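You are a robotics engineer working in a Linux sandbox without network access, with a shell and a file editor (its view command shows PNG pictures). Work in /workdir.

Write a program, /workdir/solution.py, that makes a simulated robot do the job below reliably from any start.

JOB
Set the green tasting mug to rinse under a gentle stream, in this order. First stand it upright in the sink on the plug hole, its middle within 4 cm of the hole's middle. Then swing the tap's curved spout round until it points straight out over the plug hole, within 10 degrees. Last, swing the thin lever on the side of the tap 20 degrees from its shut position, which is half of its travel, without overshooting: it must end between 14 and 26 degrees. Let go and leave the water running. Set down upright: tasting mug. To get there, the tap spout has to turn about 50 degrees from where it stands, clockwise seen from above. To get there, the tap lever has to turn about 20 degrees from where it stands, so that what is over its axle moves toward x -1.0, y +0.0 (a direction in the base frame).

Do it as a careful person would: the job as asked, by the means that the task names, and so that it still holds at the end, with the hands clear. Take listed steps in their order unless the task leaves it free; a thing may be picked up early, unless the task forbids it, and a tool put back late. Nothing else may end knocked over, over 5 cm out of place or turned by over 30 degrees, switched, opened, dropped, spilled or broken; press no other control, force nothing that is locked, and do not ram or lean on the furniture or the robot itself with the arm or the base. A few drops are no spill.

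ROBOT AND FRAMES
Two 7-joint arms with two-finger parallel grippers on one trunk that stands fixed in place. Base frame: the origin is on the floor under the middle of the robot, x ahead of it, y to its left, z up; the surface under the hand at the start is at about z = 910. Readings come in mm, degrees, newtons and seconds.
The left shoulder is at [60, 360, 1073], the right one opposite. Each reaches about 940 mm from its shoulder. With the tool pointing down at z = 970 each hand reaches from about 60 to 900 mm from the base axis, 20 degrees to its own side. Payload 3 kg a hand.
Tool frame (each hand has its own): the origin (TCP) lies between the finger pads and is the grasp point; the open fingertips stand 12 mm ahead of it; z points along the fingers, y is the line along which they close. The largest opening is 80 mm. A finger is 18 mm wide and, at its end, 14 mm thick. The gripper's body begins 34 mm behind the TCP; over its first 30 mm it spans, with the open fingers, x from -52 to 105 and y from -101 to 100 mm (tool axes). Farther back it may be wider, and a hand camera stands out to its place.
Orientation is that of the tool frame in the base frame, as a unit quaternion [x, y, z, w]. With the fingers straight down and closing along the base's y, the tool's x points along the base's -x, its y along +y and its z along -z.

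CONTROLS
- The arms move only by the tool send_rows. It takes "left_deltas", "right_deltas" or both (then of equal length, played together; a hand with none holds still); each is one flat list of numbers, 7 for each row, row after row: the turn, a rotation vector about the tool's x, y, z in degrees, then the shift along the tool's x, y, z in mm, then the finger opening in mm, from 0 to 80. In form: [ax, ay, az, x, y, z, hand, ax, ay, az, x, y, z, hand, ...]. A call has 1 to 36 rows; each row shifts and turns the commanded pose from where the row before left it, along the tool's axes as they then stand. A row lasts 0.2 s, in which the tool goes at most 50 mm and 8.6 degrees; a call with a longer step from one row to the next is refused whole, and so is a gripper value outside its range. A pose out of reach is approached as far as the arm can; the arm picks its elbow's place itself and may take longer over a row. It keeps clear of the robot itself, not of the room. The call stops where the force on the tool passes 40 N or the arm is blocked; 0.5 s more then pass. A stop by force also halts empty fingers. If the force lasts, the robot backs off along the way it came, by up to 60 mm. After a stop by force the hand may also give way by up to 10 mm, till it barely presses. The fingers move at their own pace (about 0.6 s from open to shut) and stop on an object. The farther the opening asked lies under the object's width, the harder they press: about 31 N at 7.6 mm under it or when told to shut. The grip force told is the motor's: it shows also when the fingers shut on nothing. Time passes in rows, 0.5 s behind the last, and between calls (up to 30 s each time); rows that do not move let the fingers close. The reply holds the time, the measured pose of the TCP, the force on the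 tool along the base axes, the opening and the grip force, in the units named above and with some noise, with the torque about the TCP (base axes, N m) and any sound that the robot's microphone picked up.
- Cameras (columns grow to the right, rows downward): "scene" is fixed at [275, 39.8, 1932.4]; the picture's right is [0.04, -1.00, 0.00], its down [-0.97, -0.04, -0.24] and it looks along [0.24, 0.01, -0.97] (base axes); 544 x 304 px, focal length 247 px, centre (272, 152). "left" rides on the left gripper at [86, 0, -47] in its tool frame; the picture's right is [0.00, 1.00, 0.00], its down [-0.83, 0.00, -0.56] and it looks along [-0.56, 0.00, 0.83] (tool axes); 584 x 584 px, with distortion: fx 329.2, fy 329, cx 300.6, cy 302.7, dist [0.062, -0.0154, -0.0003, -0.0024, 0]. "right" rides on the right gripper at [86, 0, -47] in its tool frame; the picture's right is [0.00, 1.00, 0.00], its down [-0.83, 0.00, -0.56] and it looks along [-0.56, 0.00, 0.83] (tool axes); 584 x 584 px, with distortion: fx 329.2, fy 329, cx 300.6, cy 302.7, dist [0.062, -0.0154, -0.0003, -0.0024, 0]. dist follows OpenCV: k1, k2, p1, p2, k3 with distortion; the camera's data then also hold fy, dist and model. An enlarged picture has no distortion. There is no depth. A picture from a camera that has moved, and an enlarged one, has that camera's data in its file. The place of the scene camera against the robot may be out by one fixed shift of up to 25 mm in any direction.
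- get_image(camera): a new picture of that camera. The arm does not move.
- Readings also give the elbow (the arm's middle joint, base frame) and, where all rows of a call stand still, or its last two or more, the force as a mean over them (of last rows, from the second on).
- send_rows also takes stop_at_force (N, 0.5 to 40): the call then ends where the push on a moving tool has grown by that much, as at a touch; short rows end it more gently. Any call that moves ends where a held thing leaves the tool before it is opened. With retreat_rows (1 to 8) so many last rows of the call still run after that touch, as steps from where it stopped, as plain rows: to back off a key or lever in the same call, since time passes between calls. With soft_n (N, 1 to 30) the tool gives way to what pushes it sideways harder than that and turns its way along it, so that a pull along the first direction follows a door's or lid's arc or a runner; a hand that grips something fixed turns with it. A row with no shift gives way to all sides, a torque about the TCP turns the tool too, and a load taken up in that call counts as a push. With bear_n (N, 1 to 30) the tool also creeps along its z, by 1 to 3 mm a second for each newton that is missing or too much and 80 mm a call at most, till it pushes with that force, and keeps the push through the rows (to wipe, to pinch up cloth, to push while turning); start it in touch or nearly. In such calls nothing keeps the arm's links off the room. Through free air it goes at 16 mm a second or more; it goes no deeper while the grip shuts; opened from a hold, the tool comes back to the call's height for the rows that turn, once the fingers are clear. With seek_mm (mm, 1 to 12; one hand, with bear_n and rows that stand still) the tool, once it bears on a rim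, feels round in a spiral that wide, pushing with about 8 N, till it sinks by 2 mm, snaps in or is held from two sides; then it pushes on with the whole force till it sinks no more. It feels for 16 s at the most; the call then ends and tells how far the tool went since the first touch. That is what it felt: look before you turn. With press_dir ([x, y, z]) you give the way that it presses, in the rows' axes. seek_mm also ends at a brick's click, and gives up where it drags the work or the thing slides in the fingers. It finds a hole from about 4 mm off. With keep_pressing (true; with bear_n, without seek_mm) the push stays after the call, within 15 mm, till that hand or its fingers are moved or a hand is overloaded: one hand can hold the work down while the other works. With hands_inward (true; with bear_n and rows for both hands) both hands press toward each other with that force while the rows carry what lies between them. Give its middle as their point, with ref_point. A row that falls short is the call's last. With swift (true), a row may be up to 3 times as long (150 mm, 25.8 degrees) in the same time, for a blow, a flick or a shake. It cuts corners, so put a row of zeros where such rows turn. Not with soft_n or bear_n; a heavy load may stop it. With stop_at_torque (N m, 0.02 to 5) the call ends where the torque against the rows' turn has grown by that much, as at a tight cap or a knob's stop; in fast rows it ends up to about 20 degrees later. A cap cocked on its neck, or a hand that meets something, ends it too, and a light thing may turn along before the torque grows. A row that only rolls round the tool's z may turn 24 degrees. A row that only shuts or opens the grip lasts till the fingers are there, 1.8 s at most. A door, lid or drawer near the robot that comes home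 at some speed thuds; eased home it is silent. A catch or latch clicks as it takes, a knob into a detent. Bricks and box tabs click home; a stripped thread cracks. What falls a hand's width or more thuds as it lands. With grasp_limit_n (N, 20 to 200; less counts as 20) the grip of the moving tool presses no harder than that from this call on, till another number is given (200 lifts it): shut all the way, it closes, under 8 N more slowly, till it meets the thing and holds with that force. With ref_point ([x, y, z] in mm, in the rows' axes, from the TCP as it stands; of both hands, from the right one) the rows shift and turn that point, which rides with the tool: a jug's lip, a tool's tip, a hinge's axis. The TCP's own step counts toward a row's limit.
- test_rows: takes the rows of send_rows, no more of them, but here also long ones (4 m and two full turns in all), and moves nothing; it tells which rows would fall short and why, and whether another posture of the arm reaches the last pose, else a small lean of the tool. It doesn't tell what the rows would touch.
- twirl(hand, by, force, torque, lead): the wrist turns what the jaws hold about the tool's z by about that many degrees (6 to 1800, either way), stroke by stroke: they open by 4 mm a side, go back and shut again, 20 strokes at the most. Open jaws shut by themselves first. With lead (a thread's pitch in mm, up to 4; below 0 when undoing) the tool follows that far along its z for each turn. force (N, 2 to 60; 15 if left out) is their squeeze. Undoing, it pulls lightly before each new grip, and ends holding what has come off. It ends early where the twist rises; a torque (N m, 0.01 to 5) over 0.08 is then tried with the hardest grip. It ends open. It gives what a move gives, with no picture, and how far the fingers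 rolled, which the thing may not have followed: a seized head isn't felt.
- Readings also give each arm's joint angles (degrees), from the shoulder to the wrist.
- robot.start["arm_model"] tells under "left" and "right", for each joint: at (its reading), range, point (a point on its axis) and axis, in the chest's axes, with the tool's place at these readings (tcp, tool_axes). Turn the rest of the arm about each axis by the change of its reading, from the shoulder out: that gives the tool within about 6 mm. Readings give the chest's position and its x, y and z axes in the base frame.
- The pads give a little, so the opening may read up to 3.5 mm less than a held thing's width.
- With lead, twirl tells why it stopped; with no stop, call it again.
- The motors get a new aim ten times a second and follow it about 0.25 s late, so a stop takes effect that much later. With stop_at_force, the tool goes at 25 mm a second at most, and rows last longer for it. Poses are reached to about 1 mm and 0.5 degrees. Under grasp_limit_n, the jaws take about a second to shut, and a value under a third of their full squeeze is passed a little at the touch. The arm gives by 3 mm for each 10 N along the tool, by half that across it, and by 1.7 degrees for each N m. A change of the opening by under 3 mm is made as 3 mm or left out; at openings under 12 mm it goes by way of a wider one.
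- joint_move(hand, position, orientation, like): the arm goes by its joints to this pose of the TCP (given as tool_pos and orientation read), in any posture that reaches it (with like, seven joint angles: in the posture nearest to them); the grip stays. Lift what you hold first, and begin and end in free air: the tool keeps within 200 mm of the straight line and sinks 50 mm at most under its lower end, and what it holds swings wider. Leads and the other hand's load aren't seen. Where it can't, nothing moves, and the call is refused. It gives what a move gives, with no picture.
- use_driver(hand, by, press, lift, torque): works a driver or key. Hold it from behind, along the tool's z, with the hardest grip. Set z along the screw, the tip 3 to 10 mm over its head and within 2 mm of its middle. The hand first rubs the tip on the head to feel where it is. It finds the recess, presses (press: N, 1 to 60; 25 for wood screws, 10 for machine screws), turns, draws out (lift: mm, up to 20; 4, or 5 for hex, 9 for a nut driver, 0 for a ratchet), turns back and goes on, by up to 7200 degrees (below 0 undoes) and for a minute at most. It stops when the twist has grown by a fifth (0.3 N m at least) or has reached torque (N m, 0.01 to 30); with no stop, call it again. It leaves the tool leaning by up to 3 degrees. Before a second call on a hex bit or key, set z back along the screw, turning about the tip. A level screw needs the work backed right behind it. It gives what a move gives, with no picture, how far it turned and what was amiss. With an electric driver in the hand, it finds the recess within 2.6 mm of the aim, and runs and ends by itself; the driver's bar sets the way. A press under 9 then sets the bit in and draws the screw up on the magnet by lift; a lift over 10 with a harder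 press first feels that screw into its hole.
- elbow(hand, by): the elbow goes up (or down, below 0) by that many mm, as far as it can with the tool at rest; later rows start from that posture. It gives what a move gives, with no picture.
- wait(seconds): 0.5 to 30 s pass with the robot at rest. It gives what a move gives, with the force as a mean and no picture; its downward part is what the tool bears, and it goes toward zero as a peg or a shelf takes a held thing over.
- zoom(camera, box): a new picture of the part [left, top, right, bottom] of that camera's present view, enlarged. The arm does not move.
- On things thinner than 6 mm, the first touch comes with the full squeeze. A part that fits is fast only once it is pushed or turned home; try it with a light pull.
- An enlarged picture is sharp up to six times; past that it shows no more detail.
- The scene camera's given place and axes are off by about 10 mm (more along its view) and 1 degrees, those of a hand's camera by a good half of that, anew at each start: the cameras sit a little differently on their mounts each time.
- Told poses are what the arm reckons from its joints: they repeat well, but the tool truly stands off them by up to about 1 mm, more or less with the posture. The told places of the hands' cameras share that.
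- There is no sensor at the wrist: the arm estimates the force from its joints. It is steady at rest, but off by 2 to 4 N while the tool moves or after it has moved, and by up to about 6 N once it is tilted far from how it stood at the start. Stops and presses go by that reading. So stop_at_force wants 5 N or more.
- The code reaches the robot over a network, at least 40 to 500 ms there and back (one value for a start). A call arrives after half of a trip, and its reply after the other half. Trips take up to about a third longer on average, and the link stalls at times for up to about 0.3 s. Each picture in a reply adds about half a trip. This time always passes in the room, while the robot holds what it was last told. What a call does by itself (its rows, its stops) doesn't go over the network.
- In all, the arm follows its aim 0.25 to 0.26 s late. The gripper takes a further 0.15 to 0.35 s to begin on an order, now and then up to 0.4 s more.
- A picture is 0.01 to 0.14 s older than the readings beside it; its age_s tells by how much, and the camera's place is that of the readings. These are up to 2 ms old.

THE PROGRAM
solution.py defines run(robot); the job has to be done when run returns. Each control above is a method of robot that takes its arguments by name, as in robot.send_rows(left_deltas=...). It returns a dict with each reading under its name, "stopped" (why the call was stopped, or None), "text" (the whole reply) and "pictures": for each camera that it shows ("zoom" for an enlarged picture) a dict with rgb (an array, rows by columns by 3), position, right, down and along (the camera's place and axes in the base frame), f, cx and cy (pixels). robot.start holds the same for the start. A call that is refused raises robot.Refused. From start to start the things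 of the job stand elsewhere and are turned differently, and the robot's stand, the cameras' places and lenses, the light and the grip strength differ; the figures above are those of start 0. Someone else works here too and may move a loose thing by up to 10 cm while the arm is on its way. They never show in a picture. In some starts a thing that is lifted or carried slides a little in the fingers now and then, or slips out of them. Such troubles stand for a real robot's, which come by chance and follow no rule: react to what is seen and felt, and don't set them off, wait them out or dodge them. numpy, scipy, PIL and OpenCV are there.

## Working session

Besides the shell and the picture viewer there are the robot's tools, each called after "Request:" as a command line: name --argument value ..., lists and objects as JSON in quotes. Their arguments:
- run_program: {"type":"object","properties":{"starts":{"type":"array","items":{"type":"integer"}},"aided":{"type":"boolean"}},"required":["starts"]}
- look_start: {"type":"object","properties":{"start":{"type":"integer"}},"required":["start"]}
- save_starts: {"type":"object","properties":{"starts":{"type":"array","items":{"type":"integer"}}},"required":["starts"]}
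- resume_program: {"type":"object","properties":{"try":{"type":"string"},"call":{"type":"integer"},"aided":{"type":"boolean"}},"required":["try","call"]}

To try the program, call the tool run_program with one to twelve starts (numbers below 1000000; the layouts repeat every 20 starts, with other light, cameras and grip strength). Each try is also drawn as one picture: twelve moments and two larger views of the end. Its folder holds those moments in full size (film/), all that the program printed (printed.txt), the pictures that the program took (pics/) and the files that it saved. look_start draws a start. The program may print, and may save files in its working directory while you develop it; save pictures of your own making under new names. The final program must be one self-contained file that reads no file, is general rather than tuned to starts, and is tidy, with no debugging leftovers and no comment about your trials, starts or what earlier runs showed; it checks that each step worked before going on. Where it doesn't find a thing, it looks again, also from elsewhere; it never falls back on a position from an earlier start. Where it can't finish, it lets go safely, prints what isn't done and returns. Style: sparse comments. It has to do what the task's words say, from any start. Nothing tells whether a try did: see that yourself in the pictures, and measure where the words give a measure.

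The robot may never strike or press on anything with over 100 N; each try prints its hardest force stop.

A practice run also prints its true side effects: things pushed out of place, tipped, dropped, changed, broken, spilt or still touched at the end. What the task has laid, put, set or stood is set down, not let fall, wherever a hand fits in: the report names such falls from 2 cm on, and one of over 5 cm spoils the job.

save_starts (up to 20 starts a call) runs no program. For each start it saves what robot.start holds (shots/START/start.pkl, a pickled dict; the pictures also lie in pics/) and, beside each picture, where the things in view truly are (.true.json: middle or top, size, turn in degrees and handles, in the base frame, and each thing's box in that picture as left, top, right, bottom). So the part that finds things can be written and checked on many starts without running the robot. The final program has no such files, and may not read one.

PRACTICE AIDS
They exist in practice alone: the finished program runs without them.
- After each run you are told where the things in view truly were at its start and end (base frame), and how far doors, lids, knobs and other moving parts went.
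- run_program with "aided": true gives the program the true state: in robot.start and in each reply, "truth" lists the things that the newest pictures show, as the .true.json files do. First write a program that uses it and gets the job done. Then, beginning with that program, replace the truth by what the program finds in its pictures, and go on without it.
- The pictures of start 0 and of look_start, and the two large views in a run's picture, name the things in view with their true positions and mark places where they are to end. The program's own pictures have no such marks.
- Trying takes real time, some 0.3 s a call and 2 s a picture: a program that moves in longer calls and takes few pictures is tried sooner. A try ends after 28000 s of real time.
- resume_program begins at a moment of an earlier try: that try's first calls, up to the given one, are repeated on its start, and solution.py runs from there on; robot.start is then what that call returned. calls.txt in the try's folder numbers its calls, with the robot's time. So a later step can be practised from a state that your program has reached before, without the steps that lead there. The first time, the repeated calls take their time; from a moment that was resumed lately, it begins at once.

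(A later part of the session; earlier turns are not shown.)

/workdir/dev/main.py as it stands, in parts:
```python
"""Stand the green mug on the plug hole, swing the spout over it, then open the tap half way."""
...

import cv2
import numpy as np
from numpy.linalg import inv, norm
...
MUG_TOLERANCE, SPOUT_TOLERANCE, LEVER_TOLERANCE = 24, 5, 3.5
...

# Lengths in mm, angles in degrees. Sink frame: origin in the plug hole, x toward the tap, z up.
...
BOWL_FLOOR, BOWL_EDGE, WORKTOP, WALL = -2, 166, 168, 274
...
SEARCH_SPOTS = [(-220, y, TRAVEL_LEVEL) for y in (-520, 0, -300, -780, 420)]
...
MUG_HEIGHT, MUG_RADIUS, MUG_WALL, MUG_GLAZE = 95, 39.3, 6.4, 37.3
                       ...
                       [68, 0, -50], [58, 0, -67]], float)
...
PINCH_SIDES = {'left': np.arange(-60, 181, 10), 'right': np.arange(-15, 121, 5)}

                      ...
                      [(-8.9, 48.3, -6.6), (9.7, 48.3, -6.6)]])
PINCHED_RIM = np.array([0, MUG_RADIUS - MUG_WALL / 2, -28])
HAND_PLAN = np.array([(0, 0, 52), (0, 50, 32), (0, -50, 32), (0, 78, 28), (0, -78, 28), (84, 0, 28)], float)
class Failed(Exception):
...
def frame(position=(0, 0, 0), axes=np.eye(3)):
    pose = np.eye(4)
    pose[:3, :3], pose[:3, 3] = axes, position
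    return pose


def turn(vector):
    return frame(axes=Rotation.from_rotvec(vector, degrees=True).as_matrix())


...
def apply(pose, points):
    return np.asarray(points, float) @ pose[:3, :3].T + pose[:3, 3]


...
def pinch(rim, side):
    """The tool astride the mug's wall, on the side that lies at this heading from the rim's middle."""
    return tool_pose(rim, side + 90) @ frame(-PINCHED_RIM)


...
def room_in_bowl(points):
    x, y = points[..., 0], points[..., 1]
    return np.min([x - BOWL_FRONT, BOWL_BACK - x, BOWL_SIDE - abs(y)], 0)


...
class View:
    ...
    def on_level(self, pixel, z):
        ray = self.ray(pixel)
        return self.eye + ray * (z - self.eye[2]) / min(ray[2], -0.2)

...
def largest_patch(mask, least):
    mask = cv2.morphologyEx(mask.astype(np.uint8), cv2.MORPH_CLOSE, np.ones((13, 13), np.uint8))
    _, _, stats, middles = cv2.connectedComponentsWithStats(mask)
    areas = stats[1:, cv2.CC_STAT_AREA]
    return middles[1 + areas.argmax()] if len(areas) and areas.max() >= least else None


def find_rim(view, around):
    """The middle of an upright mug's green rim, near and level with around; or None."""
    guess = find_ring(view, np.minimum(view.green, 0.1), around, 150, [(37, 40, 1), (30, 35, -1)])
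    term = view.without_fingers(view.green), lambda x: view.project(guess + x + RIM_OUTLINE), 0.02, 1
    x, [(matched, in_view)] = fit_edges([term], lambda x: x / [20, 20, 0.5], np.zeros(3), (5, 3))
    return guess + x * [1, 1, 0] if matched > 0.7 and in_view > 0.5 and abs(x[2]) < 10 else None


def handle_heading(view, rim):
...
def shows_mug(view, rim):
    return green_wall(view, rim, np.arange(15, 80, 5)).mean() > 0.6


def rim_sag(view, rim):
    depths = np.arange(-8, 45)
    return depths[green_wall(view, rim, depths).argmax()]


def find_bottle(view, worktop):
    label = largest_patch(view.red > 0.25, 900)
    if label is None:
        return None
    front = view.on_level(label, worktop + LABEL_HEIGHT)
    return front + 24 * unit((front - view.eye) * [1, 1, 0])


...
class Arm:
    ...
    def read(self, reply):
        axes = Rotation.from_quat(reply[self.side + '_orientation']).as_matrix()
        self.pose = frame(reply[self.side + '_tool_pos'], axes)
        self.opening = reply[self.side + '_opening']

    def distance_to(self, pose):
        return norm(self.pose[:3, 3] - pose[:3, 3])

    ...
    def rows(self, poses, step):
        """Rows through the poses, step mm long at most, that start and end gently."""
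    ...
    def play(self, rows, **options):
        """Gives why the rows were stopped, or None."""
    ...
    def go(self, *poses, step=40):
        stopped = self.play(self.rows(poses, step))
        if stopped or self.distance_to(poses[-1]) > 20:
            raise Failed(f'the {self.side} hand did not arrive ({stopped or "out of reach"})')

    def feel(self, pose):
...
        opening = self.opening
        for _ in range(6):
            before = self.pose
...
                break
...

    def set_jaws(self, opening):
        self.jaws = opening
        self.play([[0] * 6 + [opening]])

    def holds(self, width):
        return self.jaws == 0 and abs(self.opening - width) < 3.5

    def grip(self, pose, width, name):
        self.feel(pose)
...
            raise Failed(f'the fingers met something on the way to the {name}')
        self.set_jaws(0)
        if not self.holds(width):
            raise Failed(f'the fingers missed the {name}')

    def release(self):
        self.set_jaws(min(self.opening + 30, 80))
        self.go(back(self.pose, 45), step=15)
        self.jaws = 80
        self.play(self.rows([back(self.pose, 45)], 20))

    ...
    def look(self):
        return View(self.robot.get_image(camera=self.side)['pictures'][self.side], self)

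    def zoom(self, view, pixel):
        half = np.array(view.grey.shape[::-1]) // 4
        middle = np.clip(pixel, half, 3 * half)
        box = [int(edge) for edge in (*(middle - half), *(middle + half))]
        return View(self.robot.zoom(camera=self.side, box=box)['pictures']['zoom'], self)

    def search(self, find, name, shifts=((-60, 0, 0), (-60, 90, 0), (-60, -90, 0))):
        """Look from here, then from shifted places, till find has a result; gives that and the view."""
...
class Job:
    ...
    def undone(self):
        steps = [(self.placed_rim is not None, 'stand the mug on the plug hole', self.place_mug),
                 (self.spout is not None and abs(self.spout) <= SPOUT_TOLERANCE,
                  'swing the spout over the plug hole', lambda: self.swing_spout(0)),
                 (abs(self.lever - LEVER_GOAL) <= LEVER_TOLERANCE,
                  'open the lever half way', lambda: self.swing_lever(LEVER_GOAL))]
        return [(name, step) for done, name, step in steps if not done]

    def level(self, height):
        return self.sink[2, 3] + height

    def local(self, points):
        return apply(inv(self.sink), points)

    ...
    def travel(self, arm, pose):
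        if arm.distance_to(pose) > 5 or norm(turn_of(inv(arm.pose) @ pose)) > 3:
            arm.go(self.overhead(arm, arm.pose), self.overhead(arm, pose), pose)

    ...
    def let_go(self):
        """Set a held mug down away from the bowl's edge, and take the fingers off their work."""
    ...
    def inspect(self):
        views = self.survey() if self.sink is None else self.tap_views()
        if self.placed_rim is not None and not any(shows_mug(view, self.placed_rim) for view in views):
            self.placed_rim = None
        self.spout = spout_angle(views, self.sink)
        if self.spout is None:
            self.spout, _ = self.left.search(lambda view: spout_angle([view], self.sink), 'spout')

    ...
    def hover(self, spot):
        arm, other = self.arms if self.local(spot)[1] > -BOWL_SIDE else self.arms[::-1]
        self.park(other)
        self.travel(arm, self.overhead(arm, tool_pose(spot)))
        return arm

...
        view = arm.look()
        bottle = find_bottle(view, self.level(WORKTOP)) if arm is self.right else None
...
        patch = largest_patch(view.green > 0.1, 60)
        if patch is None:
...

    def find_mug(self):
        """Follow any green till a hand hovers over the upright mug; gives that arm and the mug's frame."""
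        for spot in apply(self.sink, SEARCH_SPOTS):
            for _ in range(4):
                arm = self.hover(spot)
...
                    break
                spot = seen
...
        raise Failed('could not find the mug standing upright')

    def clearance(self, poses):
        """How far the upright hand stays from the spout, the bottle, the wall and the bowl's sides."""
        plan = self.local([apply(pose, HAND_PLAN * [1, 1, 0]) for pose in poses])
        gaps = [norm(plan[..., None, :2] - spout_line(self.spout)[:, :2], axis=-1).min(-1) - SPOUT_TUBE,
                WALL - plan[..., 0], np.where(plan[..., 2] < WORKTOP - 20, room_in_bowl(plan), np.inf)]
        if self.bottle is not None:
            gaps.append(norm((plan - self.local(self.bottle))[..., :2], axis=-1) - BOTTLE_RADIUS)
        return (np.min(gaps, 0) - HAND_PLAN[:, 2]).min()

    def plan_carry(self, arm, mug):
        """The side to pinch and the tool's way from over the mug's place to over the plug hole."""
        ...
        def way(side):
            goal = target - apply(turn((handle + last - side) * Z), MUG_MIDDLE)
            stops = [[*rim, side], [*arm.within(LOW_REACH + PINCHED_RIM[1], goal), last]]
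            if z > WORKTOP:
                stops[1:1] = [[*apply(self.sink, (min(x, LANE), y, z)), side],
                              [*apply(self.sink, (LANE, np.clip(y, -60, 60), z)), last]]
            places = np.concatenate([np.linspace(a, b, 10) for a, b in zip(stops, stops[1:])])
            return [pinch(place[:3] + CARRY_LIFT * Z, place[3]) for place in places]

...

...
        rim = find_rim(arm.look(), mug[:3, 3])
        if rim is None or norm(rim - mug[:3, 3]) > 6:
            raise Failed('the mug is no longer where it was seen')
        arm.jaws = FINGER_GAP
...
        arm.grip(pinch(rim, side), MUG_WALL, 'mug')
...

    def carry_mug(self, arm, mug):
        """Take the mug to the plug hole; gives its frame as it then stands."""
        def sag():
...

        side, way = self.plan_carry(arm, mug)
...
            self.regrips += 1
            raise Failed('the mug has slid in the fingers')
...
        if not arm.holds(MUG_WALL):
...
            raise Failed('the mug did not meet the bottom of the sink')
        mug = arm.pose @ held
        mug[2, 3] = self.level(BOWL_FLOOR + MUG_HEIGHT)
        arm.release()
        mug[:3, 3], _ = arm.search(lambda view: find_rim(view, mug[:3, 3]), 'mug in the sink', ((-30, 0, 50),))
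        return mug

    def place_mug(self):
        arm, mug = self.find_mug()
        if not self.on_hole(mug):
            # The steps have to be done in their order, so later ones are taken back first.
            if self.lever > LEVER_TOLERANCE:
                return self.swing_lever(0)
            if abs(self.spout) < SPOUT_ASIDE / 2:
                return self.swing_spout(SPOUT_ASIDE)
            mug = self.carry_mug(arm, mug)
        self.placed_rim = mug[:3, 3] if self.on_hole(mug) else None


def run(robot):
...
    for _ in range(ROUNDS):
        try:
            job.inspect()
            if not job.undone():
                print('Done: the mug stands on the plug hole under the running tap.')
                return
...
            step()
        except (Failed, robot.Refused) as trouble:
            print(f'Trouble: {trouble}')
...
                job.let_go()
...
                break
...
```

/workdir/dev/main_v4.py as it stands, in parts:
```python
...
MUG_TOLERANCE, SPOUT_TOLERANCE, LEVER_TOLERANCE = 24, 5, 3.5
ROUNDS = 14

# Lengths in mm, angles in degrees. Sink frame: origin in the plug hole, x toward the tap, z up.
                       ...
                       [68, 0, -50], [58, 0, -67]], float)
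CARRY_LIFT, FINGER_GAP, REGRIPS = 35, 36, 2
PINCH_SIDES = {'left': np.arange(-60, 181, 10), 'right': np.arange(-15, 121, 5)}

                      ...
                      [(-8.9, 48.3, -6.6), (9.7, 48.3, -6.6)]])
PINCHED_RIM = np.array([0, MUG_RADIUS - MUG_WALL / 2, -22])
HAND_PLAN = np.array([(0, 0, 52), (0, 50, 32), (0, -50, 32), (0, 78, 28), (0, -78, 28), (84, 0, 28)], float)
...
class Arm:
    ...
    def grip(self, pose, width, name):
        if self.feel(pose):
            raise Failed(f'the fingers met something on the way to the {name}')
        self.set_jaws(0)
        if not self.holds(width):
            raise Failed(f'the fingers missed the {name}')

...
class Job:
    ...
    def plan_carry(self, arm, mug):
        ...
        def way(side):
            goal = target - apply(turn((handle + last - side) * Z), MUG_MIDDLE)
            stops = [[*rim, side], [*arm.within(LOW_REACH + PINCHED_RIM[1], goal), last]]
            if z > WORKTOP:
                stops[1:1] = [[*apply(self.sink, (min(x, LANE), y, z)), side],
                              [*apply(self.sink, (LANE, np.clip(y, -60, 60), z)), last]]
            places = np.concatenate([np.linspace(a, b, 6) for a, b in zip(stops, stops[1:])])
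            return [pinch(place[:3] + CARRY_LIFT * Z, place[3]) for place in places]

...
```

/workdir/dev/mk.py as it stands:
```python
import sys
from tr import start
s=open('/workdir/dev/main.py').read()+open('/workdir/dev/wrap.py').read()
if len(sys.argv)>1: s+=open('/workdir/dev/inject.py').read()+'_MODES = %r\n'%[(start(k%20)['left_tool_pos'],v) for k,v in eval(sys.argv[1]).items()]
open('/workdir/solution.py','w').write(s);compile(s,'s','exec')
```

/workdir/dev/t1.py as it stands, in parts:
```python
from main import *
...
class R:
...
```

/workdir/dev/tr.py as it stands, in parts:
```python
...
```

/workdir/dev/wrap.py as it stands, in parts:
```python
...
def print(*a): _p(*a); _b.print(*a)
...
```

```bash
cd /workdir/dev && cp main.py main_v4.py && python3 - <<'EOF'
s=open('main.py').read()
def rep(a,b,n=1):
    global s
    assert s.count(a)==n,(a,s.count(a));s=s.replace(a,b)
def between(a,b,new):
    global s
    i=s.index(a);j=s.index(b,i) if b else len(s);s=s[:i]+new+s[j:]
between("    def feel(self, pose):","    def set_jaws(",'''    def feel(self, pose):
        """Go slowly toward the pose as far as the way is free; gives whether a touch ended it."""
        opening = self.opening
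        for _ in range(6):
            before = self.pose
            stopped = self.play(self.rows([pose], 4), stop_at_force=7)
            # The force reading is rough, so a touch counts only if a second go gets no farther.
            if self.distance_to(pose) < 4 or self.distance_to(before) < 3 or abs(self.opening - opening) > 3:
                break
        return bool(stopped)

''')
rep('''        if self.feel(pose):
            raise''','''        self.feel(pose)
        if self.distance_to(pose) > 7:
            raise''')
rep("MUG_WALL / 2, -22]","MUG_WALL / 2, -28]")
rep("CARRY_LIFT, FINGER_GAP, REGRIPS = 35, 36, 2\n","CARRY_LIFT, FINGER_GAP = 42, 32\n")
rep("ROUNDS = 14\n","ROUNDS, TROUBLES, REGRIPS = 20, 8, 2\n")
rep("np.linspace(a, b, 6) for a, b in zip(stops","np.linspace(a, b, 10) for a, b in zip(stops")
between("    def find_mug(self):","    def clearance(",'''    def sight_mug(self, arm):
        """Where the hand's camera shows green, or None, and the mug's frame if it stands upright there."""
        view = arm.look()
        bottle = find_bottle(view, self.level(WORKTOP)) if arm is self.right else None
        if bottle is not None:
            self.bottle = bottle
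        patch = largest_patch(view.green > 0.1, 60)
        if patch is None:
            return None, None
        close = arm.zoom(view, patch)
        for ground in (BOWL_FLOOR, WORKTOP):
            spot = view.on_level(patch, self.level(ground + MUG_HEIGHT))
            rim = find_rim(close, spot)
            if rim is not None and (room_in_bowl(self.local(rim)) > 0) == (ground == BOWL_FLOOR):
                return rim, frame(rim) @ turn(handle_heading(close, rim) * Z)
        return spot, None

    def find_mug(self):
        """Follow any green till a hand hovers over the upright mug; gives that arm and the mug's frame."""
        for spot in apply(self.sink, SEARCH_SPOTS):
            for _ in range(4):
                arm = self.hover(spot)
                seen, mug = self.sight_mug(arm)
                if seen is None or norm((seen - spot)[:2]) < 40:
                    break
                spot = seen
            if mug is not None:
                return arm, mug
        raise Failed('could not find the mug standing upright')

''')
between("    def carry_mug(self, arm, mug):","    def place_mug(",'''    def pinch_mug(self, arm, mug, side):
        """Grip the mug's wall after a last look from just above it; gives the mug's frame in the tool's."""
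        self.travel(arm, pinch(mug[:3, 3] + 68 * Z, side))
        rim = find_rim(arm.look(), mug[:3, 3])
        if rim is None or norm(rim - mug[:3, 3]) > 6:
            raise Failed('the mug is no longer where it was seen')
        arm.jaws = FINGER_GAP
        arm.go(pinch(rim + 50 * Z, side), step=10)
        arm.grip(pinch(rim, side), MUG_WALL, 'mug')
        return inv(arm.pose) @ frame(rim, mug[:3, :3])

    def carry_mug(self, arm, mug):
        """Take the mug to the plug hole; gives its frame as it then stands."""
        def sag():
            view, rim = arm.look(), apply(arm.pose, PINCHED_RIM)
            if not arm.holds(MUG_WALL) or not shows_mug(view, rim):
                raise Failed('the mug is not in the fingers')
            return rim_sag(view, rim)

        side, way = self.plan_carry(arm, mug)
        rims = self.local([apply(pose, PINCHED_RIM) for pose in way])
        brink = max(np.argmax(room_in_bowl(rims) > -2 * MUG_RADIUS), 1)
        held = self.pinch_mug(arm, mug, side)
        at_first = sag()
        arm.go(*way[:brink], step=28)
        if sag() > at_first + 8 and self.regrips < REGRIPS:
            self.regrips += 1
            raise Failed('the mug has slid in the fingers')
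        arm.go(*way[brink:], step=36)
        if not arm.holds(MUG_WALL):
            raise Failed('the mug is not in the fingers')
        if not arm.feel(frame(-(CARRY_LIFT + 15) * Z) @ way[-1]):
            raise Failed('the mug did not meet the bottom of the sink')
        mug = arm.pose @ held
        mug[2, 3] = self.level(BOWL_FLOOR + MUG_HEIGHT)
        arm.release()
        mug[:3, 3], _ = arm.search(lambda view: find_rim(view, mug[:3, 3]), 'mug in the sink', ((-30, 0, 50),))
        return mug

''')
between("def run(robot):",None,'''def run(robot):
    job, troubles = Job(robot), 0
    for _ in range(ROUNDS):
        try:
            job.inspect()
            if not job.undone():
                print('Done: the mug stands on the plug hole under the running tap.')
                return
            _, step = job.undone()[0]
            step()
        except (Failed, robot.Refused) as trouble:
            print(f'Trouble: {trouble}')
            with suppress(Failed, robot.Refused):
                job.let_go()
            troubles += 1
            if troubles == TROUBLES:
                break
    print('Not done: ' + ('; '.join(name for name, _ in job.undone()) or 'the last check'))
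''')
rep("import cv2\n","from contextlib import suppress\n\nimport cv2\n")
open('main.py','w').write(s)
EOF
python3 mk.py && python3 t1.py | cut -c1-12,95- | head -4
```

```text
0 0.7 0.0 [  960. ] side 224 clear 72 22
1 0.6 0.1 [-.3  960. ] side 198 clear 35 29
2 0.6 0.1 [-3  960. ] side 182 clear 83 31
3 0.6 0.1 [-9  960. ] side 205 clear 81 24
```

Request:
run_program --starts '[20,21,22,24,29,33,35,36,37,38,39,27]' --aided true

```text
start 20: the program ran to its end; ended at 145 s after 67 calls; force stops 0; side effects: none; picture: runs/008_start20/film.png
truly, at the start (base frame, mm): tasting mug middle [362.0, -91.0, 957.0], turned -19.0 degrees; sink bowl inside top [593.0, 250.0, 740.0], turned -90.0 degrees; tap spout middle [778.0, 191.0, 1182.0], turned to 50.0 degrees (shut 0.0, open 60.0); tap lever middle [828.0, 191.0, 982.0], turned to -0.0 degrees (shut 0.0, open 40.0)
truly, at the end (base frame, mm): tasting mug middle [630.0, 250.0, 787.0], turned -13.0 degrees; sink bowl inside top [593.0, 250.0, 740.0], turned -90.0 degrees; tap spout middle [750.0, 250.0, 1182.0], turned to -0.1 degrees (shut 0.0, open 60.0); tap lever middle [822.0, 191.0, 981.0], turned to 19.3 degrees (shut 0.0, open 40.0); dish cloth middle [420.0, -412.0, 911.0], its own corners [[300.0, -297.0, 911.0], [303.0, -524.0, 912.0], [533.0, -522.0, 911.0], [530.0, -295.0, 911.0]], 100% lying open; spray bottle trigger middle [788.0, -101.0, 1135.0], turned to -0.0 degrees (shut 0.0, open 20.0); plug middle [822.0, 440.0, 926.0], turned -90.0 degrees
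truly, parts that move: tap spout turns from 0 (shut) to 60 (open) degrees: 50 at the start, -0.1 to 50 on the way, -0.1 at the end; tap lever turns from 0 (shut) to 40 (open) degrees: -0 at the start, -0 to 19.3 on the way, 19.3 at the end; spray bottle trigger turns from 0 (shut) to 20 (open) degrees: -0 at the start, -0 to -0 on the way, -0 at the end
Done: the mug stands on the plug hole under the running tap.

start 21: the program ran to its end; ended at 150 s after 70 calls; force stops 0; side effects: none; picture: runs/008_start21/film.png
truly, at the start (base frame, mm): tasting mug middle [713.0, -157.0, 957.0], turned -4.0 degrees; sink bowl inside top [593.0, 250.0, 740.0], turned -90.0 degrees; tap spout middle [778.0, 191.0, 1182.0], turned to 50.0 degrees (shut 0.0, open 60.0); tap lever middle [828.0, 191.0, 982.0], turned to -0.0 degrees (shut 0.0, open 40.0); spray bottle trigger middle [843.0, -133.0, 1135.0], turned to -0.0 degrees (shut 0.0, open 20.0); spray bottle middle [843.0, -169.0, 1045.0], turned -90.0 degrees
truly, at the end (base frame, mm): tasting mug middle [630.0, 254.0, 787.0], turned 26.0 degrees; sink bowl inside top [593.0, 250.0, 740.0], turned -90.0 degrees; tap spout middle [750.0, 250.0, 1182.0], turned to 0.1 degrees (shut 0.0, open 60.0); tap lever middle [822.0, 191.0, 981.0], turned to 19.0 degrees (shut 0.0, open 40.0); dish cloth middle [420.0, -412.0, 911.0], its own corners [[300.0, -297.0, 911.0], [303.0, -524.0, 912.0], [533.0, -522.0, 911.0], [530.0, -295.0, 911.0]], 100% lying open; plug middle [822.0, 440.0, 926.0], turned -90.0 degrees
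truly, parts that move: tap spout turns from 0 (shut) to 60 (open) degrees: 50 at the start, 0.1 to 50 on the way, 0.1 at the end; tap lever turns from 0 (shut) to 40 (open) degrees: -0 at the start, -0 to 19 on the way, 19 at the end; spray bottle trigger turns from 0 (shut) to 20 (open) degrees: -0 at the start, -0 to -0 on the way, -0 at the end
Done: the mug stands on the plug hole under the running tap.

start 22: the program ran to its end; ended at 133 s after 70 calls; force stops 0; side effects: none; picture: runs/008_start22/film.png
truly, at the start (base frame, mm): tasting mug middle [647.0, -318.0, 957.0], turned 69.0 degrees; sink bowl inside top [593.0, 200.0, 740.0], turned -90.0 degrees; tap spout middle [778.0, 140.0, 1182.0], turned to 50.0 degrees (shut 0.0, open 60.0); tap lever middle [828.0, 140.0, 982.0], turned to -0.0 degrees (shut 0.0, open 40.0); spray bottle trigger middle [828.0, -183.0, 1135.0], turned to -0.0 degrees (shut 0.0, open 20.0); spray bottle middle [828.0, -219.0, 1045.0], turned -90.0 degrees
truly, at the end (base frame, mm): tasting mug middle [618.0, 209.0, 787.0], turned 114.0 degrees; sink bowl inside top [593.0, 200.0, 740.0], turned -90.0 degrees; tap spout middle [750.0, 201.0, 1182.0], turned to -0.6 degrees (shut 0.0, open 60.0); tap lever middle [822.0, 140.0, 981.0], turned to 19.4 degrees (shut 0.0, open 40.0); steel tea infuser middle [568.0, 600.0, 928.0], turned 90.0 degrees; dish cloth middle [420.0, -462.0, 911.0], its own corners [[300.0, -347.0, 911.0], [303.0, -574.0, 912.0], [532.0, -572.0, 911.0], [530.0, -345.0, 911.0]], 100% lying open; plug middle [822.0, 390.0, 926.0], turned -90.0 degrees
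truly, parts that move: tap spout turns from 0 (shut) to 60 (open) degrees: 50 at the start, -0.6 to 50 on the way, -0.6 at the end; tap lever turns from 0 (shut) to 40 (open) degrees: -0 at the start, -0 to 19.4 on the way, 19.4 at the end; spray bottle trigger turns from 0 (shut) to 20 (open) degrees: -0 at the start, -0 to -0 on the way, -0 at the end
Done: the mug stands on the plug hole under the running tap.

start 24: the program ran to its end; ended at 150 s after 67 calls; force stops 0; side effects: none; picture: runs/008_start24/film.png
truly, at the start (base frame, mm): tasting mug middle [524.0, -259.0, 957.0], turned -40.0 degrees; sink bowl inside top [593.0, 150.0, 740.0], turned -90.0 degrees; tap spout middle [778.0, 90.0, 1182.0], turned to 50.0 degrees (shut 0.0, open 60.0); tap lever middle [828.0, 90.0, 982.0], turned to -0.0 degrees (shut 0.0, open 40.0); spray bottle trigger middle [761.0, -233.0, 1135.0], turned to -0.0 degrees (shut 0.0, open 20.0); steel tea infuser middle [568.0, 550.0, 928.0], turned 90.0 degrees
truly, at the end (base frame, mm): tasting mug middle [628.0, 149.0, 787.0], turned -14.0 degrees; sink bowl inside top [593.0, 150.0, 740.0], turned -90.0 degrees; tap spout middle [750.0, 151.0, 1182.0], turned to -0.5 degrees (shut 0.0, open 60.0); tap lever middle [822.0, 90.0, 981.0], turned to 19.4 degrees (shut 0.0, open 40.0); dish cloth middle [420.0, -512.0, 911.0], its own corners [[300.0, -397.0, 911.0], [303.0, -624.0, 912.0], [532.0, -622.0, 911.0], [530.0, -395.0, 911.0]], 100% lying open; spray bottle trigger middle [761.0, -233.0, 1135.0], turned to -0.0 degrees (shut 0.0, open 20.0); spray bottle middle [761.0, -269.0, 1045.0], turned -90.0 degrees; plug middle [822.0, 340.0, 926.0], turned -90.0 degrees
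truly, parts that move: tap spout turns from 0 (shut) to 60 (open) degrees: 50 at the start, -0.5 to 50 on the way, -0.5 at the end; tap lever turns from 0 (shut) to 40 (open) degrees: -0 at the start, -0 to 19.4 on the way, 19.4 at the end; spray bottle trigger turns from 0 (shut) to 20 (open) degrees: -0 at the start, -0 to -0 on the way, -0 at the end
Done: the mug stands on the plug hole under the running tap.

start 29: the program ran to its end; ended at 129 s after 67 calls; force stops 0; side effects: none; picture: runs/008_start29/film.png
truly, at the start (base frame, mm): tasting mug middle [453.0, -187.0, 957.0], turned 86.0 degrees; sink bowl inside top [593.0, 200.0, 740.0], turned -90.0 degrees; tap spout middle [778.0, 140.0, 1182.0], turned to 50.0 degrees (shut 0.0, open 60.0); tap lever middle [828.0, 140.0, 982.0], turned to -0.0 degrees (shut 0.0, open 40.0); spray bottle trigger middle [704.0, -183.0, 1135.0], turned to -0.0 degrees (shut 0.0, open 20.0); spray bottle middle [704.0, -219.0, 1045.0], turned -90.0 degrees; plug middle [822.0, 390.0, 926.0], turned -90.0 degrees
truly, at the end (base frame, mm): tasting mug middle [617.0, 207.0, 787.0], turned 111.0 degrees; sink bowl inside top [593.0, 200.0, 740.0], turned -90.0 degrees; tap spout middle [750.0, 200.0, 1182.0], turned to -0.1 degrees (shut 0.0, open 60.0); tap lever middle [821.0, 140.0, 981.0], turned to 19.7 degrees (shut 0.0, open 40.0); spray bottle trigger middle [704.0, -183.0, 1135.0], turned to -0.0 degrees (shut 0.0, open 20.0); steel tea infuser middle [568.0, 600.0, 928.0], turned 90.0 degrees; dish cloth middle [420.0, -462.0, 911.0], its own corners [[300.0, -347.0, 911.0], [303.0, -574.0, 912.0], [532.0, -572.0, 911.0], [530.0, -345.0, 911.0]], 100% lying open;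 spray bottle middle [704.0, -219.0, 1045.0], turned -90.0 degrees; plug middle [822.0, 390.0, 926.0], turned -90.0 degrees
truly, parts that move: tap spout turns from 0 (shut) to 60 (open) degrees: 50 at the start, -0.1 to 50 on the way, -0.1 at the end; tap lever turns from 0 (shut) to 40 (open) degrees: -0 at the start, -0 to 19.7 on the way, 19.7 at the end; spray bottle trigger turns from 0 (shut) to 20 (open) degrees: -0 at the start, -0 to -0 on the way, -0 at the end
Done: the mug stands on the plug hole under the running tap.

start 33: the program ran to its end; ended at 145 s after 70 calls; force stops 0; side effects: none; picture: runs/008_start33/film.png
truly, at the start (base frame, mm): tasting mug middle [594.0, -229.0, 957.0], turned 84.0 degrees; sink bowl inside top [593.0, 250.0, 740.0], turned -90.0 degrees; tap spout middle [778.0, 190.0, 1182.0], turned to 50.0 degrees (shut 0.0, open 60.0); tap lever middle [828.0, 190.0, 982.0], turned to -0.0 degrees (shut 0.0, open 40.0); spray bottle trigger middle [823.0, -133.0, 1135.0], turned to -0.0 degrees (shut 0.0, open 20.0)
truly, at the end (base frame, mm): tasting mug middle [617.0, 257.0, 787.0], turned 122.0 degrees; sink bowl inside top [593.0, 250.0, 740.0], turned -90.0 degrees; tap spout middle [750.0, 250.0, 1182.0], turned to -0.1 degrees (shut 0.0, open 60.0); tap lever middle [822.0, 190.0, 981.0], turned to 19.6 degrees (shut 0.0, open 40.0); steel tea infuser middle [568.0, 650.0, 928.0], turned 90.0 degrees; dish cloth middle [420.0, -412.0, 911.0], its own corners [[300.0, -297.0, 911.0], [303.0, -524.0, 912.0], [532.0, -522.0, 911.0], [530.0, -295.0, 911.0]], 100% lying open; plug middle [822.0, 440.0, 926.0], turned -90.0 degrees
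truly, parts that move: tap spout turns from 0 (shut) to 60 (open) degrees: 50 at the start, -0.1 to 50 on the way, -0.1 at the end; tap lever turns from 0 (shut) to 40 (open) degrees: -0 at the start, -0 to 19.6 on the way, 19.6 at the end; spray bottle trigger turns from 0 (shut) to 20 (open) degrees: -0 at the start, -0 to -0 on the way, -0 at the end
Done: the mug stands on the plug hole under the running tap.

start 35: the program ran to its end; ended at 143 s after 67 calls; force stops 0; side effects: none; picture: runs/008_start35/film.png
truly, at the start (base frame, mm): tasting mug middle [359.0, -93.0, 957.0], turned 168.0 degrees; sink bowl inside top [543.0, 250.0, 740.0], turned -90.0 degrees; tap spout middle [728.0, 190.0, 1182.0], turned to 50.0 degrees (shut 0.0, open 60.0); tap lever middle [778.0, 190.0, 982.0], turned to -0.0 degrees (shut 0.0, open 40.0); spray bottle trigger middle [649.0, -133.0, 1135.0], turned to -0.0 degrees (shut 0.0, open 20.0); spray bottle middle [649.0, -169.0, 1045.0], turned -90.0 degrees; steel tea infuser middle [518.0, 650.0, 928.0], turned 90.0 degrees; plug middle [772.0, 440.0, 926.0], turned -90.0 degrees
truly, at the end (base frame, mm): tasting mug middle [563.0, 251.0, 787.0], turned 176.0 degrees; sink bowl inside top [543.0, 250.0, 740.0], turned -90.0 degrees; tap spout middle [700.0, 250.0, 1182.0], turned to 0.0 degrees (shut 0.0, open 60.0); tap lever middle [772.0, 190.0, 981.0], turned to 19.7 degrees (shut 0.0, open 40.0); spray bottle trigger middle [649.0, -133.0, 1135.0], turned to -0.0 degrees (shut 0.0, open 20.0); dish cloth middle [370.0, -412.0, 911.0], its own corners [[250.0, -297.0, 911.0], [253.0, -524.0, 912.0], [482.0, -522.0, 911.0], [480.0, -295.0, 911.0]], 100% lying open; spray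 bottle middle [649.0, -169.0, 1045.0], turned -90.0 degrees; plug middle [772.0, 440.0, 926.0], turned -90.0 degrees
truly, parts that move: tap spout turns from 0 (shut) to 60 (open) degrees: 50 at the start, 0 to 50 on the way, 0 at the end; tap lever turns from 0 (shut) to 40 (open) degrees: -0 at the start, -0 to 19.7 on the way, 19.7 at the end; spray bottle trigger turns from 0 (shut) to 20 (open) degrees: -0 at the start, -0 to -0 on the way, -0 at the end
Done: the mug stands on the plug hole under the running tap.

start 36: the program ran to its end; ended at 150 s after 71 calls; force stops 0; side effects: none; picture: runs/008_start36/film.png
truly, at the start (base frame, mm): tasting mug middle [574.0, -132.0, 957.0], turned 44.0 degrees; sink bowl inside top [543.0, 200.0, 740.0], turned -90.0 degrees; tap spout middle [728.0, 140.0, 1182.0], turned to 50.0 degrees (shut 0.0, open 60.0); tap lever middle [778.0, 140.0, 982.0], turned to -0.0 degrees (shut 0.0, open 40.0); spray bottle trigger middle [738.0, -262.0, 1135.0], turned to -0.0 degrees (shut 0.0, open 20.0)
truly, at the end (base frame, mm): tasting mug middle [577.0, 207.0, 787.0], turned 66.0 degrees; sink bowl inside top [543.0, 200.0, 740.0], turned -90.0 degrees; tap spout middle [700.0, 201.0, 1182.0], turned to -0.5 degrees (shut 0.0, open 60.0); tap lever middle [772.0, 140.0, 981.0], turned to 19.2 degrees (shut 0.0, open 40.0); dish cloth middle [370.0, -462.0, 911.0], its own corners [[250.0, -347.0, 911.0], [253.0, -574.0, 912.0], [482.0, -572.0, 911.0], [480.0, -345.0, 911.0]], 100% lying open; spray bottle trigger middle [738.0, -262.0, 1135.0], turned to -0.0 degrees (shut 0.0, open 20.0); teapot lid middle [678.0, 756.0, 1039.0], turned -90.0 degrees; plug middle [772.0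, 390.0, 926.0], turned -90.0 degrees
truly, parts that move: tap spout turns from 0 (shut) to 60 (open) degrees: 50 at the start, -0.5 to 50 on the way, -0.5 at the end; tap lever turns from 0 (shut) to 40 (open) degrees: -0 at the start, -0 to 19.2 on the way, 19.2 at the end; spray bottle trigger turns from 0 (shut) to 20 (open) degrees: -0 at the start, -0 to -0 on the way, -0 at the end
Done: the mug stands on the plug hole under the running tap.

start 37: the program ran to its end; ended at 143 s after 67 calls; force stops 0; side effects: none; picture: runs/008_start37/film.png
truly, at the start (base frame, mm): tasting mug middle [380.0, -264.0, 957.0], turned 69.0 degrees; sink bowl inside top [643.0, 200.0, 740.0], turned -90.0 degrees; tap spout middle [828.0, 140.0, 1182.0], turned to 50.0 degrees (shut 0.0, open 60.0); tap lever middle [878.0, 140.0, 982.0], turned to -0.0 degrees (shut 0.0, open 40.0); spray bottle trigger middle [769.0, -183.0, 1135.0], turned to -0.0 degrees (shut 0.0, open 20.0); spray bottle middle [769.0, -219.0, 1045.0], turned -90.0 degrees
truly, at the end (base frame, mm): tasting mug middle [670.0, 209.0, 787.0], turned 98.0 degrees; sink bowl inside top [643.0, 200.0, 740.0], turned -90.0 degrees; tap spout middle [800.0, 200.0, 1182.0], turned to -0.1 degrees (shut 0.0, open 60.0); tap lever middle [872.0, 140.0, 981.0], turned to 19.3 degrees (shut 0.0, open 40.0); steel tea infuser middle [618.0, 600.0, 928.0], turned 90.0 degrees; spray bottle trigger middle [769.0, -183.0, 1135.0], turned to -0.0 degrees (shut 0.0, open 20.0); dish cloth middle [470.0, -462.0, 911.0], its own corners [[350.0, -347.0, 911.0], [353.0, -574.0, 912.0], [582.0, -572.0, 911.0], [580.0, -345.0, 911.0]], 100% lying open; spray bottle middle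 [769.0, -219.0, 1045.0], turned -90.0 degrees; teapot lid middle [778.0, 756.0, 1039.0], turned -90.0 degrees; teaspoon middle [478.0, 700.0, 917.0], turned 170.0 degrees; plug middle [872.0, 390.0, 926.0], turned -90.0 degrees
truly, parts that move: tap spout turns from 0 (shut) to 60 (open) degrees: 50 at the start, -0.1 to 50 on the way, -0.1 at the end; tap lever turns from 0 (shut) to 40 (open) degrees: -0 at the start, -0 to 19.3 on the way, 19.3 at the end; spray bottle trigger turns from 0 (shut) to 20 (open) degrees: -0 at the start, -0 to -0 on the way, -0 at the end
Done: the mug stands on the plug hole under the running tap.

start 38: the program ran to its end; ended at 133 s after 67 calls; force stops 0; side effects: none; picture: runs/008_start38/film.png
truly, at the start (base frame, mm): tasting mug middle [400.0, -223.0, 957.0], turned -20.0 degrees; sink bowl inside top [543.0, 250.0, 740.0], turned -90.0 degrees; tap spout middle [728.0, 190.0, 1182.0], turned to 50.0 degrees (shut 0.0, open 60.0); tap lever middle [778.0, 190.0, 982.0], turned to -0.0 degrees (shut 0.0, open 40.0); spray bottle trigger middle [705.0, -133.0, 1135.0], turned to -0.0 degrees (shut 0.0, open 20.0); spray bottle middle [705.0, -169.0, 1045.0], turned -90.0 degrees
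truly, at the end (base frame, mm): tasting mug middle [581.0, 250.0, 787.0], turned 7.0 degrees; sink bowl inside top [543.0, 250.0, 740.0], turned -90.0 degrees; tap spout middle [700.0, 250.0, 1182.0], turned to 0.0 degrees (shut 0.0, open 60.0); tap lever middle [772.0, 190.0, 981.0], turned to 19.3 degrees (shut 0.0, open 40.0); dish cloth middle [370.0, -412.0, 911.0], its own corners [[250.0, -297.0, 911.0], [253.0, -524.0, 912.0], [482.0, -522.0, 911.0], [480.0, -295.0, 911.0]], 100% lying open; spray bottle trigger middle [705.0, -133.0, 1135.0], turned to -0.0 degrees (shut 0.0, open 20.0); spray bottle middle [705.0, -169.0, 1045.0], turned -90.0 degrees; plug middle [772.0, 440.0, 926.0], turned -90.0 degrees
truly, parts that move: tap spout turns from 0 (shut) to 60 (open) degrees: 50 at the start, -0.2 to 50 on the way, 0 at the end; tap lever turns from 0 (shut) to 40 (open) degrees: -0 at the start, -0 to 19.3 on the way, 19.3 at the end; spray bottle trigger turns from 0 (shut) to 20 (open) degrees: -0 at the start, -0 to -0 on the way, -0 at the end
Done: the mug stands on the plug hole under the running tap.

start 39: the program ran to its end; ended at 128 s after 67 calls; force stops 0; side effects: none; picture: runs/008_start39/film.png
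truly, at the start (base frame, mm): tasting mug middle [442.0, -154.0, 957.0], turned -138.0 degrees; sink bowl inside top [593.0, 200.0, 740.0], turned -90.0 degrees; tap spout middle [778.0, 141.0, 1182.0], turned to 50.0 degrees (shut 0.0, open 60.0); tap lever middle [828.0, 141.0, 982.0], turned to -0.0 degrees (shut 0.0, open 40.0); spray bottle trigger middle [788.0, -118.0, 1135.0], turned to -0.0 degrees (shut 0.0, open 20.0)
truly, at the end (base frame, mm): tasting mug middle [614.0, 202.0, 787.0], turned 168.0 degrees; sink bowl inside top [593.0, 200.0, 740.0], turned -90.0 degrees; tap spout middle [750.0, 200.0, 1182.0], turned to -0.1 degrees (shut 0.0, open 60.0); tap lever middle [822.0, 141.0, 981.0], turned to 19.2 degrees (shut 0.0, open 40.0); dish cloth middle [420.0, -462.0, 911.0], its own corners [[300.0, -347.0, 911.0], [303.0, -574.0, 912.0], [533.0, -572.0, 911.0], [530.0, -345.0, 911.0]], 100% lying open; plug middle [822.0, 390.0, 926.0], turned -90.0 degrees; spray bottle trigger middle [788.0, -118.0, 1135.0], turned to -0.0 degrees (shut 0.0, open 20.0)
truly, parts that move: tap spout turns from 0 (shut) to 60 (open) degrees: 50 at the start, -0.1 to 50 on the way, -0.1 at the end; tap lever turns from 0 (shut) to 40 (open) degrees: -0 at the start, -0 to 19.2 on the way, 19.2 at the end; spray bottle trigger turns from 0 (shut) to 20 (open) degrees: -0 at the start, -0 to -0 on the way, -0 at the end
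Done: the mug stands on the plug hole under the running tap.

start 27: the program ran to its end; ended at 129 s after 67 calls; force stops 0; side effects: none; picture: runs/008_start27/film.png
truly, at the start (base frame, mm): tasting mug middle [393.0, -117.0, 957.0], turned -170.0 degrees; sink bowl inside top [593.0, 200.0, 740.0], turned -90.0 degrees; tap spout middle [778.0, 140.0, 1182.0], turned to 50.0 degrees (shut 0.0, open 60.0); tap lever middle [828.0, 140.0, 982.0], turned to -0.0 degrees (shut 0.0, open 40.0); spray bottle trigger middle [747.0, -183.0, 1135.0], turned to -0.0 degrees (shut 0.0, open 20.0); spray bottle middle [747.0, -219.0, 1045.0], turned -90.0 degrees
truly, at the end (base frame, mm): tasting mug middle [613.0, 201.0, 787.0], turned 172.0 degrees; sink bowl inside top [593.0, 200.0, 740.0], turned -90.0 degrees; tap spout middle [750.0, 200.0, 1182.0], turned to -0.1 degrees (shut 0.0, open 60.0); tap lever middle [822.0, 140.0, 981.0], turned to 19.2 degrees (shut 0.0, open 40.0); dish cloth middle [420.0, -462.0, 911.0], its own corners [[300.0, -347.0, 911.0], [303.0, -574.0, 912.0], [532.0, -572.0, 911.0], [530.0, -345.0, 911.0]], 100% lying open; spray bottle trigger middle [747.0, -183.0, 1135.0], turned to -0.0 degrees (shut 0.0, open 20.0); spray bottle middle [747.0, -219.0, 1045.0], turned -90.0 degrees; plug middle [822.0, 390.0, 926.0], turned -90.0 degrees
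truly, parts that move: tap spout turns from 0 (shut) to 60 (open) degrees: 50 at the start, -0.1 to 50 on the way, -0.1 at the end; tap lever turns from 0 (shut) to 40 (open) degrees: -0 at the start, -0 to 19.2 on the way, 19.2 at the end; spray bottle trigger turns from 0 (shut) to 20 (open) degrees: -0 at the start, -0 to -0 on the way, -0 at the end
Done: the mug stands on the plug hole under the running tap.
```

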